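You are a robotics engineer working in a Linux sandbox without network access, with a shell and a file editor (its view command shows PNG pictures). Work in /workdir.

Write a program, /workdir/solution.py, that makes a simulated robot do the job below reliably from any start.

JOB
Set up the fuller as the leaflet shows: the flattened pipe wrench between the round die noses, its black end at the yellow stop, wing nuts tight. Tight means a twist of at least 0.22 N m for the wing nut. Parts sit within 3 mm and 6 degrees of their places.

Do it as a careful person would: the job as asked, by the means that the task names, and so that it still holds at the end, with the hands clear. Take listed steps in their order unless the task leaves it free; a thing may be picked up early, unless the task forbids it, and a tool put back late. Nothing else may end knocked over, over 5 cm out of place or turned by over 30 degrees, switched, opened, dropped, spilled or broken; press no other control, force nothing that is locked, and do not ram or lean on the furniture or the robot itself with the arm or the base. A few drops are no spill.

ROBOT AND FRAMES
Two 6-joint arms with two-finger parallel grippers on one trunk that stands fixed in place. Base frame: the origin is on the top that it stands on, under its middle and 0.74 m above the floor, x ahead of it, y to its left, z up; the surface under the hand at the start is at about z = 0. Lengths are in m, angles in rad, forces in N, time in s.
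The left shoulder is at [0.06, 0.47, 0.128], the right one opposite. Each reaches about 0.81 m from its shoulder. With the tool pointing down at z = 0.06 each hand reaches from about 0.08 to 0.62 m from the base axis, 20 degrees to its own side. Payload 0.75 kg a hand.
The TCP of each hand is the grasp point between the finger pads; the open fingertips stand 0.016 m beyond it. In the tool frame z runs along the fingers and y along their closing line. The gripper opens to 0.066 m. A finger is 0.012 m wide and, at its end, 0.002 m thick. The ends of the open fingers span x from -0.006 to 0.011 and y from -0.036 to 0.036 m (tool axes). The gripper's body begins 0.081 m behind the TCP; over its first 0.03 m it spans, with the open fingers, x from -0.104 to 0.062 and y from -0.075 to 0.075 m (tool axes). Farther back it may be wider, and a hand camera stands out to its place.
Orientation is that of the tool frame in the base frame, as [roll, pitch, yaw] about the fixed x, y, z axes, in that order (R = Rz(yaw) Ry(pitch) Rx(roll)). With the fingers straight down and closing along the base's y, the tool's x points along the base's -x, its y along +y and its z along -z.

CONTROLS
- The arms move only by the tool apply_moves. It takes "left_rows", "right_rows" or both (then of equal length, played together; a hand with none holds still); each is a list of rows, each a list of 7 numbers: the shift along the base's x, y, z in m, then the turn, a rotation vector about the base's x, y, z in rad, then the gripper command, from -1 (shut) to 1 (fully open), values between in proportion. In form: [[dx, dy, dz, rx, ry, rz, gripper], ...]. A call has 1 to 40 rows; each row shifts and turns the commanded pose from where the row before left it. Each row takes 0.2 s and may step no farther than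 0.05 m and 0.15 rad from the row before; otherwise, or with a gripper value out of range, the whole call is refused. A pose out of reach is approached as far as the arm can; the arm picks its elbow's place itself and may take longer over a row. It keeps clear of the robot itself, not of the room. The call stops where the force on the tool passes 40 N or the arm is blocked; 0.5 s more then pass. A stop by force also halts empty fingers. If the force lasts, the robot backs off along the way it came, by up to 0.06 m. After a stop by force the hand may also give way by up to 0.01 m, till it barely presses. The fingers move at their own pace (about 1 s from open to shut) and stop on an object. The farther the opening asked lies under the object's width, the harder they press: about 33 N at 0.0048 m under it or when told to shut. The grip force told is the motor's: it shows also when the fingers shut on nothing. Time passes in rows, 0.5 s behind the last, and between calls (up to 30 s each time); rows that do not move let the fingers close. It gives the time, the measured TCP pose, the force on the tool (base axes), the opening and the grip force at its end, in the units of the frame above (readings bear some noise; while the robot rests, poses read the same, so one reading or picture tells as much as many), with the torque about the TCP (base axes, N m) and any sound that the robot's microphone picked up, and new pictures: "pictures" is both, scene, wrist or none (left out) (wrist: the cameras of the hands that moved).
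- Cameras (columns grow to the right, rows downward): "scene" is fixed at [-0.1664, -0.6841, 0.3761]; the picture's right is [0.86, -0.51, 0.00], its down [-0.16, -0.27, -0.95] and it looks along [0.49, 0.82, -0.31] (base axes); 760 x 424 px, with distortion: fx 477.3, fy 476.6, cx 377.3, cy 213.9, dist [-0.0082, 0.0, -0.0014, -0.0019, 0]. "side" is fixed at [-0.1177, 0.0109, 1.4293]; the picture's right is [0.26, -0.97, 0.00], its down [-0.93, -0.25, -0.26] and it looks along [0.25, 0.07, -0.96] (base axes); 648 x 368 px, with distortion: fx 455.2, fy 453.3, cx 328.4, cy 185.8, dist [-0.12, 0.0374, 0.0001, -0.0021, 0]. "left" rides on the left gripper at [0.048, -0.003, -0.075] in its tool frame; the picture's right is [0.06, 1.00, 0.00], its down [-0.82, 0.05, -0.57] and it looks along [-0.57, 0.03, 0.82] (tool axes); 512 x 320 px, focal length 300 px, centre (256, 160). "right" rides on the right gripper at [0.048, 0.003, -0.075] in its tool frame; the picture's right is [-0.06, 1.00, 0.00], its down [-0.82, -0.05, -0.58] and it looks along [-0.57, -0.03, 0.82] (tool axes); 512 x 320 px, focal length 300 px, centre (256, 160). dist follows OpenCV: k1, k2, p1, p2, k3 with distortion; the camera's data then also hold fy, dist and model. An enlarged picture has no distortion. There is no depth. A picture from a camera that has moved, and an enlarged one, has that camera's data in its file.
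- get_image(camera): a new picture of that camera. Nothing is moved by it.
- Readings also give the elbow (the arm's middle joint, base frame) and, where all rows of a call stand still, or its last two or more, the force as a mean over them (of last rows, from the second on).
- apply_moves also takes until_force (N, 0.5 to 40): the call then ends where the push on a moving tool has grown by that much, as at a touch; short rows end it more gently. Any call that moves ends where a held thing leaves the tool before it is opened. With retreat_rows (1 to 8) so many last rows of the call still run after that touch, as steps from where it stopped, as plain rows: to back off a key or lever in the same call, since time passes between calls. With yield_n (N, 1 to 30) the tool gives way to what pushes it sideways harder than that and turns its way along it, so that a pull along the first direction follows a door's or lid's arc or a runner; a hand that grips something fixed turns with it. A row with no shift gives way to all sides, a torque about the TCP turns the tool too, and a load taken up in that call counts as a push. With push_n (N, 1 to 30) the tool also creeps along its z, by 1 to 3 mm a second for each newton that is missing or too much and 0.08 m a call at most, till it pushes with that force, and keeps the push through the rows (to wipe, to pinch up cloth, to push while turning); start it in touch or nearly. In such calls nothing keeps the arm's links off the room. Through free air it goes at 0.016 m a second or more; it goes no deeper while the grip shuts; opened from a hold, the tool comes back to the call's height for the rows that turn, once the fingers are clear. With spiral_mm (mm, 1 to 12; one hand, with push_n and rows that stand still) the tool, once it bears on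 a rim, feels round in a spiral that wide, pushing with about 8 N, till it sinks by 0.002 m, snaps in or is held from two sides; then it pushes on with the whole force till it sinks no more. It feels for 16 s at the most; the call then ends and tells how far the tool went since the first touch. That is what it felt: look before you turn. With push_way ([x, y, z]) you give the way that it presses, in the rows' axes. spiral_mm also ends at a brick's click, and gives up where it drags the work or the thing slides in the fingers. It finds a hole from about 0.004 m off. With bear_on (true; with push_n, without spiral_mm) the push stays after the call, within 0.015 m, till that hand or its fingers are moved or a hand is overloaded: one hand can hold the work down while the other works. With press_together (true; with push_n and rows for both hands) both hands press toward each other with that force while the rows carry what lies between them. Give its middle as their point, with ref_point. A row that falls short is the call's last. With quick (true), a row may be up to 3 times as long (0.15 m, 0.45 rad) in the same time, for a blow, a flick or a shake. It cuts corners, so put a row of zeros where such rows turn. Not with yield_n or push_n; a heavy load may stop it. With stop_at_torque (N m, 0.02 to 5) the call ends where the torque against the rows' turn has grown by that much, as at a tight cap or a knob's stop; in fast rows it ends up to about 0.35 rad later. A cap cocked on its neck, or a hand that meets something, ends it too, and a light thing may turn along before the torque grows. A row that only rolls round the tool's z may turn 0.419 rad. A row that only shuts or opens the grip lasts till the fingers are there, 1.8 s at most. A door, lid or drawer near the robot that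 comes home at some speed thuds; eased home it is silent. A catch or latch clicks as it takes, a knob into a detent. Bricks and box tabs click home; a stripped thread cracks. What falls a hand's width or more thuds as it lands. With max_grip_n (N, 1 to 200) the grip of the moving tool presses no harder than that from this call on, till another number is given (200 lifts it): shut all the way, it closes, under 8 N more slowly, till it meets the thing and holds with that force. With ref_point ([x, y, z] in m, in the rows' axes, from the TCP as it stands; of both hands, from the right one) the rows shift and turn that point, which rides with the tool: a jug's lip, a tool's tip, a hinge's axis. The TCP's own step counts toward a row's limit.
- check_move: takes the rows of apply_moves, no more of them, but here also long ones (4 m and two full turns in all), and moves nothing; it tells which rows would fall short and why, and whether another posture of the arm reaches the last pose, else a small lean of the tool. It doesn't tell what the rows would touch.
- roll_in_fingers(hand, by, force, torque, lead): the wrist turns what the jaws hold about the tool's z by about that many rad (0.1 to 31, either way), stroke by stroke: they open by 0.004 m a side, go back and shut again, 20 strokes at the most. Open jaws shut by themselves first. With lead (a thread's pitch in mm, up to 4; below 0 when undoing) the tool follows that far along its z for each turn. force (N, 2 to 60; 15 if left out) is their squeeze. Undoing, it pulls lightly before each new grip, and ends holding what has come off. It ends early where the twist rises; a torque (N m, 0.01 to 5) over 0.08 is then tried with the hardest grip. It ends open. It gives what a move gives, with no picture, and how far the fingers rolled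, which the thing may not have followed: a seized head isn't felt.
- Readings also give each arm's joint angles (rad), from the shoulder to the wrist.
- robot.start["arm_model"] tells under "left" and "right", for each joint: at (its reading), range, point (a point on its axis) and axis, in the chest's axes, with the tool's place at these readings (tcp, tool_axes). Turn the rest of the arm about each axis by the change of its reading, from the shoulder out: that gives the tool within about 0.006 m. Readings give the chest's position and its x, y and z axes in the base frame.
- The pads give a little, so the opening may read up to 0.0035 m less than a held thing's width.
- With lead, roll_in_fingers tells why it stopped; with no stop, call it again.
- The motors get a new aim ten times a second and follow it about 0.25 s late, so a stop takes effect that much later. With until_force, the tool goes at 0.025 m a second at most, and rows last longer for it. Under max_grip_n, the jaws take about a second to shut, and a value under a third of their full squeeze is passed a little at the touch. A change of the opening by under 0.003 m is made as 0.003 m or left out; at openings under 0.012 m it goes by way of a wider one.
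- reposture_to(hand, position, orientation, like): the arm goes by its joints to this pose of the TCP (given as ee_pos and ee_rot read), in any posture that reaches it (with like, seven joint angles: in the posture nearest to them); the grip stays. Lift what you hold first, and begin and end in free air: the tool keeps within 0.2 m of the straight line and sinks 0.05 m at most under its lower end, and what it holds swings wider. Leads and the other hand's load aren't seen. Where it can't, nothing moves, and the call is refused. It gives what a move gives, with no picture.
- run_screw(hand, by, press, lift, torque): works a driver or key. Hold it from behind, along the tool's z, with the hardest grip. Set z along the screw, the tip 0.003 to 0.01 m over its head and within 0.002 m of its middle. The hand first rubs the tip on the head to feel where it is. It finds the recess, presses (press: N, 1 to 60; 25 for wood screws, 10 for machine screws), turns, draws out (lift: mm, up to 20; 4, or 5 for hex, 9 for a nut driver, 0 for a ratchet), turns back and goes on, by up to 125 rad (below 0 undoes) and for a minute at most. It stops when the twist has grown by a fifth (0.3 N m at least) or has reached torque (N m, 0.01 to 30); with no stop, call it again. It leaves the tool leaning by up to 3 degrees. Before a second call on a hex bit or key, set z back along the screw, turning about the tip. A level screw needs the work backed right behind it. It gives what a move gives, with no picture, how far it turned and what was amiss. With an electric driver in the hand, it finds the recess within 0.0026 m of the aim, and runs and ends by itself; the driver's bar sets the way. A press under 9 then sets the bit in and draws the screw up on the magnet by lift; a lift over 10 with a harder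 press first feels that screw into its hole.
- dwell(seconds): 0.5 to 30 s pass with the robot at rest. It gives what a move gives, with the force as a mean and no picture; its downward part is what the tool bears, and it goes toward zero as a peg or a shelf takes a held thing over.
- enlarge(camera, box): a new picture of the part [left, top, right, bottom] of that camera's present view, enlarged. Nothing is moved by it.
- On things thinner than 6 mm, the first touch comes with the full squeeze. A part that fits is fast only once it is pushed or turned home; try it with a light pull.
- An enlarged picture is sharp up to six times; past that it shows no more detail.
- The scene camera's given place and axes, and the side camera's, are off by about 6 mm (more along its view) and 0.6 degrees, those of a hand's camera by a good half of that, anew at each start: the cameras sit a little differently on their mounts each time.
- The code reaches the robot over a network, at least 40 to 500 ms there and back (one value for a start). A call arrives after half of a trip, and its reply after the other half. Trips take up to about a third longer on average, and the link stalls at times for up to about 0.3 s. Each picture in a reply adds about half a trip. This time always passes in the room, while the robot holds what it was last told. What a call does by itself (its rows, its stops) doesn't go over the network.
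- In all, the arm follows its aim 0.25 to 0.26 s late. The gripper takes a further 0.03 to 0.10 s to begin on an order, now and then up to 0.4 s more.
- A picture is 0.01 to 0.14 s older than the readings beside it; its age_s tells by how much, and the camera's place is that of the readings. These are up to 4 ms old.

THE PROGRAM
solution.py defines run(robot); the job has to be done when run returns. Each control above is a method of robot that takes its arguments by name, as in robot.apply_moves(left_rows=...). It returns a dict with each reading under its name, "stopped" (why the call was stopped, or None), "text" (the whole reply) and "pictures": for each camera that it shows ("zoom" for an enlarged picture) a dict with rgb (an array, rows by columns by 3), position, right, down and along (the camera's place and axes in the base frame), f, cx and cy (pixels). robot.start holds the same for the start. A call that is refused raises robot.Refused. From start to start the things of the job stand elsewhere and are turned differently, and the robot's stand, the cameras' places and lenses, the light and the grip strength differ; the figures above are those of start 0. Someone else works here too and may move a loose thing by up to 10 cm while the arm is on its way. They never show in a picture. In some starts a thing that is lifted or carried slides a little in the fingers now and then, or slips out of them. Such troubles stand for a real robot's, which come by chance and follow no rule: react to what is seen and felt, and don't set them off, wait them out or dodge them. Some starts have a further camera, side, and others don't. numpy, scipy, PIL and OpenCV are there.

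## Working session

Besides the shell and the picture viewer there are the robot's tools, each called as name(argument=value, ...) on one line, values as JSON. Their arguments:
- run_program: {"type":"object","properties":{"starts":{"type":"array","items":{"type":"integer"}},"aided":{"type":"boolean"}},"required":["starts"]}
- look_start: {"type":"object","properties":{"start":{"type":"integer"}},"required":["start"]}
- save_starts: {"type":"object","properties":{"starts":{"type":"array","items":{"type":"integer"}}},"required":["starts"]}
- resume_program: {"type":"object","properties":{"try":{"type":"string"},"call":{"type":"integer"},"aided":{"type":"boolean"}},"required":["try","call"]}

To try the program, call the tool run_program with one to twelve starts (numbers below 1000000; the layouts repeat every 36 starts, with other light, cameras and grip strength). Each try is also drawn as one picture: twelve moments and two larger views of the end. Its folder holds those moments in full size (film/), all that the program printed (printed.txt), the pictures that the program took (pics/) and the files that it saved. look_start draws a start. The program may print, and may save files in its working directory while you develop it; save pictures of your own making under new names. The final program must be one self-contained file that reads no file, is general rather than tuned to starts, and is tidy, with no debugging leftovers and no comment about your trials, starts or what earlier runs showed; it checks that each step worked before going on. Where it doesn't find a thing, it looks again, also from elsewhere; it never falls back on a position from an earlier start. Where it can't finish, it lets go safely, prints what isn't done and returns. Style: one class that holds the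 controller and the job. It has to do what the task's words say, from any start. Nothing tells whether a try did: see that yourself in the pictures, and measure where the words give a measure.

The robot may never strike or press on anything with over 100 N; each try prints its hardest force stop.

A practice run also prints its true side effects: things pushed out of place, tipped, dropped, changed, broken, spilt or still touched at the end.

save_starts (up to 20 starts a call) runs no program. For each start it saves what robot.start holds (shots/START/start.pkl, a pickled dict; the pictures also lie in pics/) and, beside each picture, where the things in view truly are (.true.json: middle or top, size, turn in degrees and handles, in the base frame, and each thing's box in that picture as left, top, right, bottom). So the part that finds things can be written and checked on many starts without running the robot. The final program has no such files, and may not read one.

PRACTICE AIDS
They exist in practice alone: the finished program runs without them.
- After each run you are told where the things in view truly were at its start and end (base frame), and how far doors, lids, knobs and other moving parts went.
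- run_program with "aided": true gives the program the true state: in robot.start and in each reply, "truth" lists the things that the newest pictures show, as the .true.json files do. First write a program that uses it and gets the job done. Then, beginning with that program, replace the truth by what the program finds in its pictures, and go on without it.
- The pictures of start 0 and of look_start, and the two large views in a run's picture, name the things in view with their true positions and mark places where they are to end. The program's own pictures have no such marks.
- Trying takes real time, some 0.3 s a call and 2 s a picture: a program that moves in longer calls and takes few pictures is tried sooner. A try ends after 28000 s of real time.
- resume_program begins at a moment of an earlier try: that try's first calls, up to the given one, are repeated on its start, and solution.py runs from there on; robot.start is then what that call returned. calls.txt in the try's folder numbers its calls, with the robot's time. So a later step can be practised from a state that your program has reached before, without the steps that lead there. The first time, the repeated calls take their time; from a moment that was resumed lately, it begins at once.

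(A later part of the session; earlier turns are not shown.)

run_program(starts=[2160,2163,2167,2170,2174,2177,2180,2183,2186,2189,2192,2195])

```text
start 2160: the program ran to its end; ended at 1040 s after 699 calls; force stops 0; side effects: none; picture: runs/051_start2160/film.png
truly, at the start (base frame, m): short round-nosed die middle [0.3, -0.15, 0.021], turned -90.0 degrees; stock rest middle [0.381, 0.301, 0.023], turned -128.0 degrees; flattened pipe wrench middle [0.28, 0.525, 0.008], turned 69.0 degrees; die guide middle [0.302, 0.399, 0.013], turned 1.0 degrees; long round-nosed die middle [0.37, -0.23, 0.036], turned -90.0 degrees; spacer sleeve middle [0.092, 0.064, 0.027], turned 73.0 degrees; spacer sleeve middle [0.202, 0.048, 0.027], turned 167.0 degrees; wing nut middle [0.151, -0.098, 0.012], turned -108.0 degrees; wing nut middle [0.088, -0.249, 0.012], turned 37.0 degrees; long flat die middle [0.37, -0.15, 0.036], turned -90.0 degrees; short flat die middle [0.3, -0.23, 0.021], turned -90.0 degrees; leaflet middle [0.592, 0.094, 0.133], turned -70.0 degrees
truly, at the end (base frame, m): short round-nosed die middle [0.33, 0.13, 0.029], turned 90.0 degrees; stock rest middle [0.23, 0.13, 0.035], turned -90.0 degrees; flattened pipe wrench middle [0.267, 0.121, 0.054], turned -90.0 degrees; die guide middle [0.33, 0.129, 0.079], turned 90.0 degrees; long round-nosed die middle [0.331, 0.13, 0.085], turned -90.0 degrees; spacer sleeve middle [0.33, 0.055, 0.039], turned -77.0 degrees; spacer sleeve middle [0.33, 0.205, 0.039], turned -165.0 degrees; wing nut middle [0.33, 0.205, 0.09], turned 147.0 degrees; wing nut middle [0.33, 0.055, 0.09], turned 150.0 degrees; short flat die middle [0.3, -0.23, 0.021], turned -90.0 degrees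; long flat die middle [0.37, -0.15, 0.036], turned -90.0 degrees

start 2163: the program ran to its end; ended at 1391 s after 981 calls; force stops 0; side effects: none; picture: runs/051_start2163/film.png
truly, at the start (base frame, m): short round-nosed die middle [0.25, -0.3, 0.021], turned -90.0 degrees; stock rest middle [0.163, 0.035, 0.023], turned -9.0 degrees; flattened pipe wrench middle [0.081, 0.245, 0.008], turned 21.0 degrees; die guide middle [0.269, 0.189, 0.013], turned -23.0 degrees; long round-nosed die middle [0.32, -0.38, 0.036], turned -90.0 degrees; spacer sleeve middle [-0.06, -0.34, 0.027], turned -139.0 degrees; spacer sleeve middle [0.186, -0.08, 0.027], turned 62.0 degrees; wing nut middle [0.098, -0.276, 0.012], turned -54.0 degrees; wing nut middle [0.193, -0.265, 0.012], turned -95.0 degrees; long flat die middle [0.32, -0.3, 0.036], turned -90.0 degrees; short flat die middle [0.25, -0.38, 0.021], turned -90.0 degrees; work gloves middle [0.611, 0.467, 0.013], turned -90.0 degrees
truly, at the end (base frame, m): short round-nosed die middle [0.28, -0.02, 0.029], turned -90.0 degrees; stock rest middle [0.18, -0.02, 0.035], turned -90.0 degrees; flattened pipe wrench middle [0.217, -0.029, 0.054], turned -90.0 degrees; die guide middle [0.28, -0.019, 0.079], turned 90.0 degrees; long round-nosed die middle [0.28, -0.019, 0.085], turned -90.0 degrees; spacer sleeve middle [0.28, 0.055, 0.039], turned 113.0 degrees; spacer sleeve middle [0.28, -0.095, 0.039], turned 20.0 degrees; wing nut middle [0.28, 0.055, 0.09], turned 149.0 degrees; wing nut middle [0.28, -0.095, 0.09], turned 146.0 degrees; short flat die middle [0.25, -0.38, 0.021], turned -90.0 degrees; long flat die middle [0.32, -0.3, 0.036], turned -90.0 degrees; work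 gloves middle [0.611, 0.467, 0.013], turned -90.0 degrees; chain middle [0.61, -0.545, 0.025], turned -90.0 degrees

start 2167: the program ran to its end; ended at 1023 s after 727 calls; force stops 0; side effects: none; picture: runs/051_start2167/film.png
truly, at the start (base frame, m): short round-nosed die middle [0.3, -0.35, 0.021], turned -90.0 degrees; stock rest middle [0.138, -0.033, 0.023], turned -77.0 degrees; flattened pipe wrench middle [0.203, 0.302, 0.008], turned -110.0 degrees; die guide middle [0.24, 0.108, 0.013], turned 34.0 degrees; long round-nosed die middle [0.37, -0.43, 0.036], turned -90.0 degrees; spacer sleeve middle [0.439, -0.296, 0.027], turned 45.0 degrees; spacer sleeve middle [0.144, -0.093, 0.027], turned -114.0 degrees; wing nut middle [0.211, -0.288, 0.012], turned -93.0 degrees; wing nut middle [0.162, -0.335, 0.012], turned -105.0 degrees; short flat die middle [0.3, -0.43, 0.021], turned -90.0 degrees; long flat die middle [0.37, -0.35, 0.036], turned -90.0 degrees
truly, at the end (base frame, m): short round-nosed die middle [0.33, -0.07, 0.029], turned -90.0 degrees; stock rest middle [0.23, -0.07, 0.035], turned -90.0 degrees; flattened pipe wrench middle [0.266, -0.081, 0.054], turned -90.0 degrees; die guide middle [0.33, -0.069, 0.079], turned 90.0 degrees; long round-nosed die middle [0.33, -0.07, 0.085], turned -90.0 degrees; spacer sleeve middle [0.33, 0.005, 0.039], turned 76.0 degrees; spacer sleeve middle [0.33, -0.146, 0.039], turned -116.0 degrees; wing nut middle [0.33, -0.145, 0.09], turned 146.0 degrees; wing nut middle [0.33, 0.005, 0.09], turned -28.0 degrees; short flat die middle [0.3, -0.43, 0.021], turned -90.0 degrees; long flat die middle [0.37, -0.35, 0.036], turned -90.0 degrees

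start 2170: the program ran to its end; ended at 1099 s after 643 calls; force stops 0; side effects: none; picture: runs/051_start2170/film.png
truly, at the start (base frame, m): short round-nosed die middle [0.25, -0.2, 0.021], turned -90.0 degrees; stock rest middle [0.102, 0.133, 0.023], turned 110.0 degrees; flattened pipe wrench middle [0.289, 0.341, 0.008], turned -70.0 degrees; die guide middle [0.336, 0.539, 0.013], turned -153.0 degrees; long round-nosed die middle [0.32, -0.28, 0.036], turned -90.0 degrees; spacer sleeve middle [0.201, -0.03, 0.027], turned 33.0 degrees; spacer sleeve middle [0.28, 0.247, 0.027], turned -102.0 degrees; wing nut middle [0.096, -0.189, 0.012], turned -116.0 degrees; wing nut middle [0.134, -0.285, 0.012], turned -100.0 degrees; long flat die middle [0.32, -0.2, 0.036], turned -90.0 degrees; short flat die middle [0.25, -0.28, 0.021], turned -90.0 degrees; leaflet middle [0.52, -0.034, 0.133], turned -89.0 degrees
truly, at the end (base frame, m): short round-nosed die middle [0.28, 0.08, 0.029], turned 90.0 degrees; stock rest middle [0.18, 0.08, 0.035], turned 90.0 degrees; flattened pipe wrench middle [0.217, 0.07, 0.054], turned -90.0 degrees; die guide middle [0.28, 0.081, 0.079], turned 90.0 degrees; long round-nosed die middle [0.281, 0.081, 0.085], turned -90.0 degrees; spacer sleeve middle [0.28, 0.156, 0.039], turned -14.0 degrees; spacer sleeve middle [0.281, 0.005, 0.039], turned -117.0 degrees; wing nut middle [0.28, 0.155, 0.09], turned 147.0 degrees; wing nut middle [0.28, 0.005, 0.09], turned 147.0 degrees; short flat die middle [0.25, -0.28, 0.021], turned -90.0 degrees; long flat die middle [0.32, -0.2, 0.036], turned -90.0 degrees; chain middle [0.61, -0.445, 0.025], turned -90.0 degrees; work gloves middle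 [0.611, 0.567, 0.013], turned -90.0 degrees

start 2174: the program ran to its end; ended at 856 s after 532 calls; force stops 0; side effects: none; picture: runs/051_start2174/film.png
truly, at the start (base frame, m): short round-nosed die middle [0.3, -0.2, 0.021], turned -90.0 degrees; stock rest middle [0.433, 0.144, 0.023], turned 101.0 degrees; flattened pipe wrench middle [0.424, 0.458, 0.008], turned 33.0 degrees; die guide middle [0.2, 0.263, 0.013], turned -73.0 degrees; long round-nosed die middle [0.37, -0.28, 0.036], turned -90.0 degrees; spacer sleeve middle [0.119, 0.067, 0.027], turned 52.0 degrees; spacer sleeve middle [0.088, -0.215, 0.027], turned -95.0 degrees; wing nut middle [0.129, -0.152, 0.012], turned 69.0 degrees; wing nut middle [0.187, -0.257, 0.012], turned -103.0 degrees; long flat die middle [0.37, -0.2, 0.036], turned -90.0 degrees; leaflet middle [0.605, 0.068, 0.133], turned -97.0 degrees; short flat die middle [0.3, -0.28, 0.021], turned -90.0 degrees
truly, at the end (base frame, m): short round-nosed die middle [0.33, 0.08, 0.029], turned -90.0 degrees; stock rest middle [0.23, 0.08, 0.035], turned -90.0 degrees; flattened pipe wrench middle [0.267, 0.071, 0.054], turned -90.0 degrees; die guide middle [0.33, 0.08, 0.079], turned -90.0 degrees; long round-nosed die middle [0.33, 0.081, 0.085], turned -90.0 degrees; spacer sleeve middle [0.33, 0.155, 0.039], turned -8.0 degrees; spacer sleeve middle [0.33, 0.005, 0.039], turned 101.0 degrees; wing nut middle [0.33, 0.155, 0.09], turned 144.0 degrees; wing nut middle [0.33, 0.005, 0.09], turned 149.0 degrees; short flat die middle [0.3, -0.28, 0.021], turned -90.0 degrees; long flat die middle [0.37, -0.2, 0.036], turned -90.0 degrees

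start 2177: the program ran to its end; ended at 1008 s after 626 calls; force stops 0; side effects: none; picture: runs/051_start2177/film.png
truly, at the start (base frame, m): short round-nosed die middle [0.3, -0.15, 0.021], turned -90.0 degrees; stock rest middle [0.2, 0.216, 0.023], turned -131.0 degrees; flattened pipe wrench middle [0.326, 0.54, 0.008], turned 120.0 degrees; die guide middle [0.095, 0.204, 0.013], turned 125.0 degrees; long round-nosed die middle [0.37, -0.23, 0.036], turned -90.0 degrees; spacer sleeve middle [0.448, 0.0, 0.027], turned -125.0 degrees; spacer sleeve middle [0.2, -0.076, 0.027], turned -79.0 degrees; wing nut middle [0.086, -0.044, 0.012], turned -92.0 degrees; wing nut middle [0.134, -0.132, 0.012], turned -179.0 degrees; long flat die middle [0.37, -0.15, 0.036], turned -90.0 degrees; short flat die middle [0.3, -0.23, 0.021], turned -90.0 degrees; leaflet middle [0.648, 0.165, 0.133], turned -97.0 degrees
truly, at the end (base frame, m): short round-nosed die middle [0.33, 0.13, 0.029], turned 90.0 degrees; stock rest middle [0.23, 0.13, 0.035], turned -90.0 degrees; flattened pipe wrench middle [0.267, 0.121, 0.054], turned -90.0 degrees; die guide middle [0.33, 0.129, 0.079], turned 90.0 degrees; long round-nosed die middle [0.33, 0.13, 0.085], turned -90.0 degrees; spacer sleeve middle [0.33, 0.205, 0.039], turned 30.0 degrees; spacer sleeve middle [0.33, 0.055, 0.039], turned 128.0 degrees; wing nut middle [0.33, 0.205, 0.09], turned 146.0 degrees; wing nut middle [0.33, 0.055, 0.09], turned -34.0 degrees; short flat die middle [0.3, -0.23, 0.021], turned -90.0 degrees; long flat die middle [0.37, -0.15, 0.036], turned -90.0 degrees

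start 2180: the program ran to its end; ended at 889 s after 614 calls; force stops 0; side effects: none; picture: runs/051_start2180/film.png
truly, at the start (base frame, m): short round-nosed die middle [0.3, -0.25, 0.021], turned -90.0 degrees; stock rest middle [0.302, 0.293, 0.023], turned -115.0 degrees; flattened pipe wrench middle [0.27, 0.401, 0.008], turned -106.0 degrees; die guide middle [0.453, 0.234, 0.013], turned -68.0 degrees; long round-nosed die middle [0.37, -0.33, 0.036], turned -90.0 degrees; spacer sleeve middle [0.3, -0.142, 0.027], turned 30.0 degrees; spacer sleeve middle [0.264, -0.228, 0.027], turned -143.0 degrees; wing nut middle [0.116, -0.186, 0.012], turned -73.0 degrees; wing nut middle [0.201, -0.325, 0.012], turned -88.0 degrees; long flat die middle [0.37, -0.25, 0.036], turned -90.0 degrees; short flat die middle [0.3, -0.33, 0.021], turned -90.0 degrees; work gloves middle [0.661, 0.517, 0.013], turned -90.0 degrees; chain middle [0.66, -0.495, 0.025], turned -90.0 degrees
truly, at the end (base frame, m): short round-nosed die middle [0.33, 0.03, 0.029], turned -90.0 degrees; stock rest middle [0.23, 0.03, 0.035], turned -90.0 degrees; flattened pipe wrench middle [0.267, 0.02, 0.054], turned -90.0 degrees; die guide middle [0.33, 0.029, 0.079], turned -90.0 degrees; long round-nosed die middle [0.33, 0.03, 0.085], turned 90.0 degrees; spacer sleeve middle [0.33, 0.106, 0.039], turned 134.0 degrees; spacer sleeve middle [0.33, -0.045, 0.039], turned -128.0 degrees; wing nut middle [0.33, 0.105, 0.09], turned 150.0 degrees; wing nut middle [0.33, -0.045, 0.09], turned 149.0 degrees; short flat die middle [0.3, -0.33, 0.021], turned -90.0 degrees; long flat die middle [0.37, -0.25, 0.036], turned -90.0 degrees

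start 2183: the program ran to its end; ended at 1110 s after 695 calls; force stops 0; side effects: none; picture: runs/051_start2183/film.png
truly, at the start (base frame, m): short round-nosed die middle [0.25, -0.2, 0.021], turned -90.0 degrees; stock rest middle [0.353, 0.35, 0.023], turned -144.0 degrees; flattened pipe wrench middle [0.328, 0.455, 0.008], turned 89.0 degrees; die guide middle [0.05, 0.155, 0.013], turned 84.0 degrees; long round-nosed die middle [0.32, -0.28, 0.036], turned -90.0 degrees; spacer sleeve middle [0.389, -0.034, 0.027], turned 153.0 degrees; spacer sleeve middle [0.149, -0.106, 0.027], turned -123.0 degrees; wing nut middle [0.082, -0.072, 0.012], turned -106.0 degrees; wing nut middle [0.07, -0.164, 0.012], turned -118.0 degrees; long flat die middle [0.32, -0.2, 0.036], turned -90.0 degrees; short flat die middle [0.25, -0.28, 0.021], turned -90.0 degrees; leaflet middle [0.569, 0.092, 0.133], turned -82.0 degrees
truly, at the end (base frame, m): short round-nosed die middle [0.28, 0.08, 0.029], turned 90.0 degrees; stock rest middle [0.18, 0.08, 0.035], turned -90.0 degrees; flattened pipe wrench middle [0.217, 0.071, 0.054], turned -89.0 degrees; die guide middle [0.281, 0.079, 0.079], turned 90.0 degrees; long round-nosed die middle [0.281, 0.08, 0.085], turned -90.0 degrees; spacer sleeve middle [0.279, 0.155, 0.039], turned -48.0 degrees; spacer sleeve middle [0.28, 0.005, 0.039], turned -151.0 degrees; wing nut middle [0.28, 0.155, 0.09], turned 149.0 degrees; wing nut middle [0.28, 0.005, 0.09], turned 148.0 degrees; short flat die middle [0.25, -0.28, 0.021], turned -90.0 degrees; long flat die middle [0.32, -0.2, 0.036], turned -90.0 degrees; chain middle [0.61, -0.445, 0.025], turned -90.0 degrees; work gloves middle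 [0.611, 0.567, 0.013], turned -90.0 degrees

start 2186: the program ran to its end; ended at 1333 s after 853 calls; force stops 0; side effects: none; picture: runs/051_start2186/film.png
truly, at the start (base frame, m): short round-nosed die middle [0.3, -0.25, 0.021], turned -90.0 degrees; stock rest middle [0.283, 0.297, 0.023], turned 87.0 degrees; flattened pipe wrench middle [0.285, 0.414, 0.008], turned 64.0 degrees; die guide middle [0.383, 0.231, 0.013], turned 126.0 degrees; long round-nosed die middle [0.37, -0.33, 0.036], turned -90.0 degrees; spacer sleeve middle [0.351, -0.169, 0.027], turned 12.0 degrees; spacer sleeve middle [0.117, -0.332, 0.027], turned -21.0 degrees; wing nut middle [0.264, -0.124, 0.012], turned 139.0 degrees; wing nut middle [0.112, -0.268, 0.012], turned -75.0 degrees; short flat die middle [0.3, -0.33, 0.021], turned -90.0 degrees; long flat die middle [0.37, -0.25, 0.036], turned -90.0 degrees
truly, at the end (base frame, m): short round-nosed die middle [0.33, 0.03, 0.029], turned -90.0 degrees; stock rest middle [0.23, 0.03, 0.035], turned 90.0 degrees; flattened pipe wrench middle [0.266, 0.019, 0.054], turned -90.0 degrees; die guide middle [0.331, 0.029, 0.079], turned 90.0 degrees; long round-nosed die middle [0.331, 0.03, 0.085], turned 90.0 degrees; spacer sleeve middle [0.33, -0.046, 0.039], turned 29.0 degrees; spacer sleeve middle [0.33, 0.105, 0.039], turned 145.0 degrees; wing nut middle [0.33, -0.045, 0.09], turned -33.0 degrees; wing nut middle [0.33, 0.105, 0.09], turned -33.0 degrees; short flat die middle [0.3, -0.33, 0.021], turned -90.0 degrees; long flat die middle [0.37, -0.25, 0.036], turned -90.0 degrees

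start 2189: the program ran to its end; ended at 1123 s after 756 calls; force stops 0; side effects: none; picture: runs/051_start2189/film.png
truly, at the start (base frame, m): short round-nosed die middle [0.3, -0.25, 0.021], turned -90.0 degrees; stock rest middle [0.408, 0.203, 0.023], turned -7.0 degrees; flattened pipe wrench middle [0.227, 0.334, 0.008], turned 130.0 degrees; die guide middle [0.138, 0.094, 0.013], turned -97.0 degrees; long round-nosed die middle [0.37, -0.33, 0.036], turned -90.0 degrees; spacer sleeve middle [0.216, 0.185, 0.027], turned 96.0 degrees; spacer sleeve middle [0.174, -0.199, 0.027], turned -75.0 degrees; wing nut middle [0.122, -0.185, 0.012], turned 58.0 degrees; wing nut middle [0.137, -0.298, 0.012], turned -69.0 degrees; short flat die middle [0.3, -0.33, 0.021], turned -90.0 degrees; long flat die middle [0.37, -0.25, 0.036], turned -90.0 degrees
truly, at the end (base frame, m): short round-nosed die middle [0.33, 0.03, 0.029], turned -90.0 degrees; stock rest middle [0.23, 0.03, 0.035], turned 91.0 degrees; flattened pipe wrench middle [0.267, 0.021, 0.054], turned -90.0 degrees; die guide middle [0.33, 0.03, 0.079], turned -90.0 degrees; long round-nosed die middle [0.33, 0.03, 0.085], turned -90.0 degrees; spacer sleeve middle [0.33, 0.105, 0.039], turned 104.0 degrees; spacer sleeve middle [0.33, -0.046, 0.039], turned -85.0 degrees; wing nut middle [0.33, 0.105, 0.09], turned -32.0 degrees; wing nut middle [0.33, -0.045, 0.09], turned 149.0 degrees; short flat die middle [0.3, -0.33, 0.021], turned -90.0 degrees; long flat die middle [0.37, -0.25, 0.036], turned -90.0 degrees

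start 2192: the program ran to its end; ended at 1060 s after 576 calls; force stops 0; side effects: none; picture: runs/051_start2192/film.png
truly, at the start (base frame, m): short round-nosed die middle [0.3, -0.25, 0.021], turned -90.0 degrees; stock rest middle [0.426, 0.041, 0.023], turned 49.0 degrees; flattened pipe wrench middle [0.327, 0.43, 0.008], turned -89.0 degrees; die guide middle [0.351, 0.234, 0.013], turned 44.0 degrees; long round-nosed die middle [0.37, -0.33, 0.036], turned -90.0 degrees; spacer sleeve middle [0.49, -0.002, 0.027], turned -10.0 degrees; spacer sleeve middle [0.213, -0.116, 0.027], turned -72.0 degrees; wing nut middle [0.241, -0.239, 0.012], turned -101.0 degrees; wing nut middle [0.13, -0.348, 0.012], turned -58.0 degrees; short flat die middle [0.3, -0.33, 0.021], turned -90.0 degrees; long flat die middle [0.37, -0.25, 0.036], turned -90.0 degrees; work gloves middle [0.661, 0.517, 0.013], turned -90.0 degrees; chain middle [0.66, -0.495, 0.025], turned -90.0 degrees; leaflet middle [0.667, -0.098, 0.133], turned -91.0 degrees
truly, at the end (base frame, m): short round-nosed die middle [0.33, 0.03, 0.029], turned -90.0 degrees; stock rest middle [0.23, 0.03, 0.035], turned 90.0 degrees; flattened pipe wrench middle [0.267, 0.019, 0.054], turned -90.0 degrees; die guide middle [0.33, 0.029, 0.079], turned 90.0 degrees; long round-nosed die middle [0.33, 0.03, 0.085], turned 90.0 degrees; spacer sleeve middle [0.33, 0.104, 0.039], turned 140.0 degrees; spacer sleeve middle [0.33, -0.045, 0.039], turned -88.0 degrees; wing nut middle [0.33, -0.045, 0.09], turned 150.0 degrees; wing nut middle [0.33, 0.105, 0.09], turned 147.0 degrees; short flat die middle [0.3, -0.33, 0.021], turned -90.0 degrees; long flat die middle [0.37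, -0.25, 0.036], turned -90.0 degrees

start 2195: the program ran to its end; ended at 1178 s after 791 calls; force stops 0; side effects: none; picture: runs/051_start2195/film.png
truly, at the start (base frame, m): short round-nosed die middle [0.3, -0.25, 0.021], turned -90.0 degrees; stock rest middle [0.301, 0.19, 0.023], turned -8.0 degrees; flattened pipe wrench middle [0.375, 0.328, 0.008], turned -52.0 degrees; die guide middle [0.178, 0.334, 0.013], turned -139.0 degrees; long round-nosed die middle [0.37, -0.33, 0.036], turned -90.0 degrees; spacer sleeve middle [0.096, -0.229, 0.027], turned -129.0 degrees; spacer sleeve middle [0.191, 0.193, 0.027], turned 73.0 degrees; wing nut middle [0.279, -0.15, 0.012], turned 164.0 degrees; wing nut middle [0.137, -0.334, 0.012], turned -99.0 degrees; long flat die middle [0.37, -0.25, 0.036], turned -90.0 degrees; short flat die middle [0.3, -0.33, 0.021], turned -90.0 degrees; leaflet middle [0.677, -0.023, 0.133], turned -89.0 degrees
truly, at the end (base frame, m): short round-nosed die middle [0.33, 0.03, 0.029], turned -90.0 degrees; stock rest middle [0.23, 0.03, 0.035], turned 90.0 degrees; flattened pipe wrench middle [0.267, 0.021, 0.054], turned -90.0 degrees; die guide middle [0.33, 0.03, 0.079], turned -90.0 degrees; long round-nosed die middle [0.33, 0.03, 0.085], turned 90.0 degrees; spacer sleeve middle [0.33, -0.045, 0.039], turned 157.0 degrees; spacer sleeve middle [0.329, 0.105, 0.039], turned 74.0 degrees; wing nut middle [0.33, -0.045, 0.09], turned 130.0 degrees; wing nut middle [0.33, 0.105, 0.09], turned -32.0 degrees; short flat die middle [0.3, -0.33, 0.021], turned -90.0 degrees; long flat die middle [0.37, -0.25, 0.036], turned -90.0 degrees
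```

```bash
cd /workdir; cmp solution.py /tmp/final13.py && echo same; ls runs/051_start2163 | head; cat runs/051_*/printed.txt | sort | uniq -c | head; sed -n '1,3p;400,402p' runs/051_start2163/calls.txt | cut -c1-300; for d in runs/051_*; do echo $d left=$(grep -ci "left the tool" $d/calls.txt) thud=$(grep -ci "thud" $d/calls.txt) torque=$(grep -ci "torque grew" $d/calls.txt) crack=$(grep -ci "crack" $d/calls.txt); done
```

```text
same
calls.txt
film
film.png
pics
printed.txt
solution.py
1 1.8 s check_move
2 1.8 s check_move
3 3.8 s apply_moves
400 577.9 s check_move
401 580.3 s apply_moves
402 581.1 s apply_moves
runs/051_start2160 left=0 thud=0 torque=0 crack=0
runs/051_start2163 left=0 thud=0 torque=0 crack=0
runs/051_start2167 left=0 thud=0 torque=0 crack=0
runs/051_start2170 left=0 thud=0 torque=0 crack=0
runs/051_start2174 left=0 thud=0 torque=0 crack=0
runs/051_start2177 left=0 thud=0 torque=0 crack=0
runs/051_start2180 left=0 thud=0 torque=0 crack=0
runs/051_start2183 left=0 thud=0 torque=0 crack=0
runs/051_start2186 left=0 thud=0 torque=0 crack=0
runs/051_start2189 left=0 thud=0 torque=0 crack=0
runs/051_start2192 left=0 thud=0 torque=0 crack=0
runs/051_start2195 left=0 thud=0 torque=0 crack=0
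```

View /workdir/runs/051_start2163/film.png

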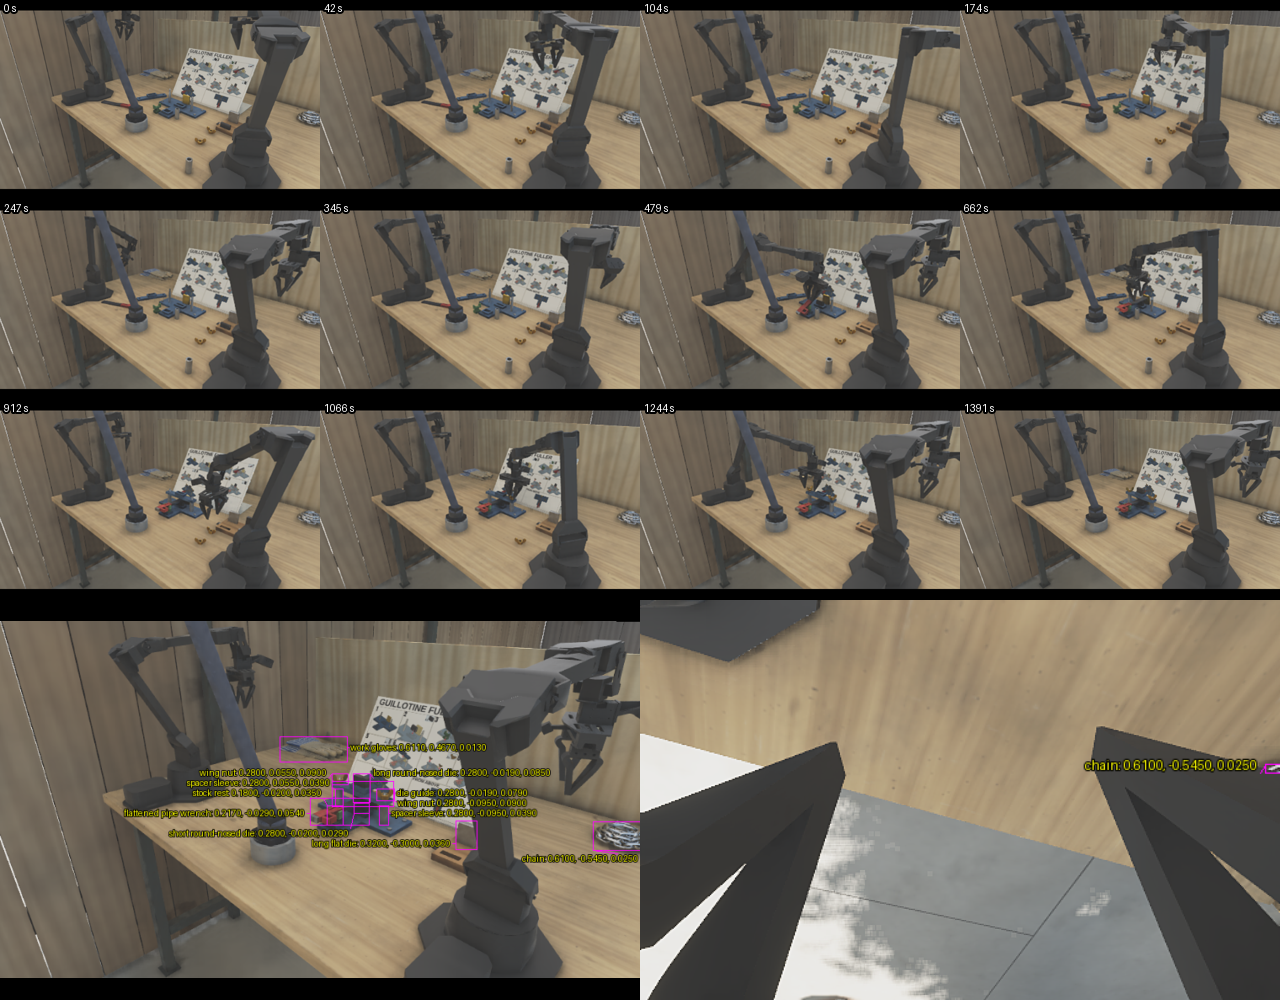

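```bash
cd /workdir; python3 - <<'E'
import glob
ex=[]
for f in sorted(glob.glob('runs/050_*/trace.txt')):
    L=open(f).read().splitlines()
    for a,b in zip(L,L[1:]):
        if ' snug ' in a and ' snug ' not in b:
            w=a.split(); ex.append(float(w[3])-float(w[4]))
print(len(ex),'nuts; twist beyond friction %.2f..%.2f'%(min(ex),max(ex)))
E
grep -l "slipped out" runs/050_*/trace.txt; cmp solution.py runs/051_start2195/solution.py && echo "solution.py is the file that was tried"
```

```text
23 nuts; twist beyond friction 0.54..0.89
runs/050_start1084/trace.txt
runs/050_start1093/trace.txt
solution.py is the file that was tried
```

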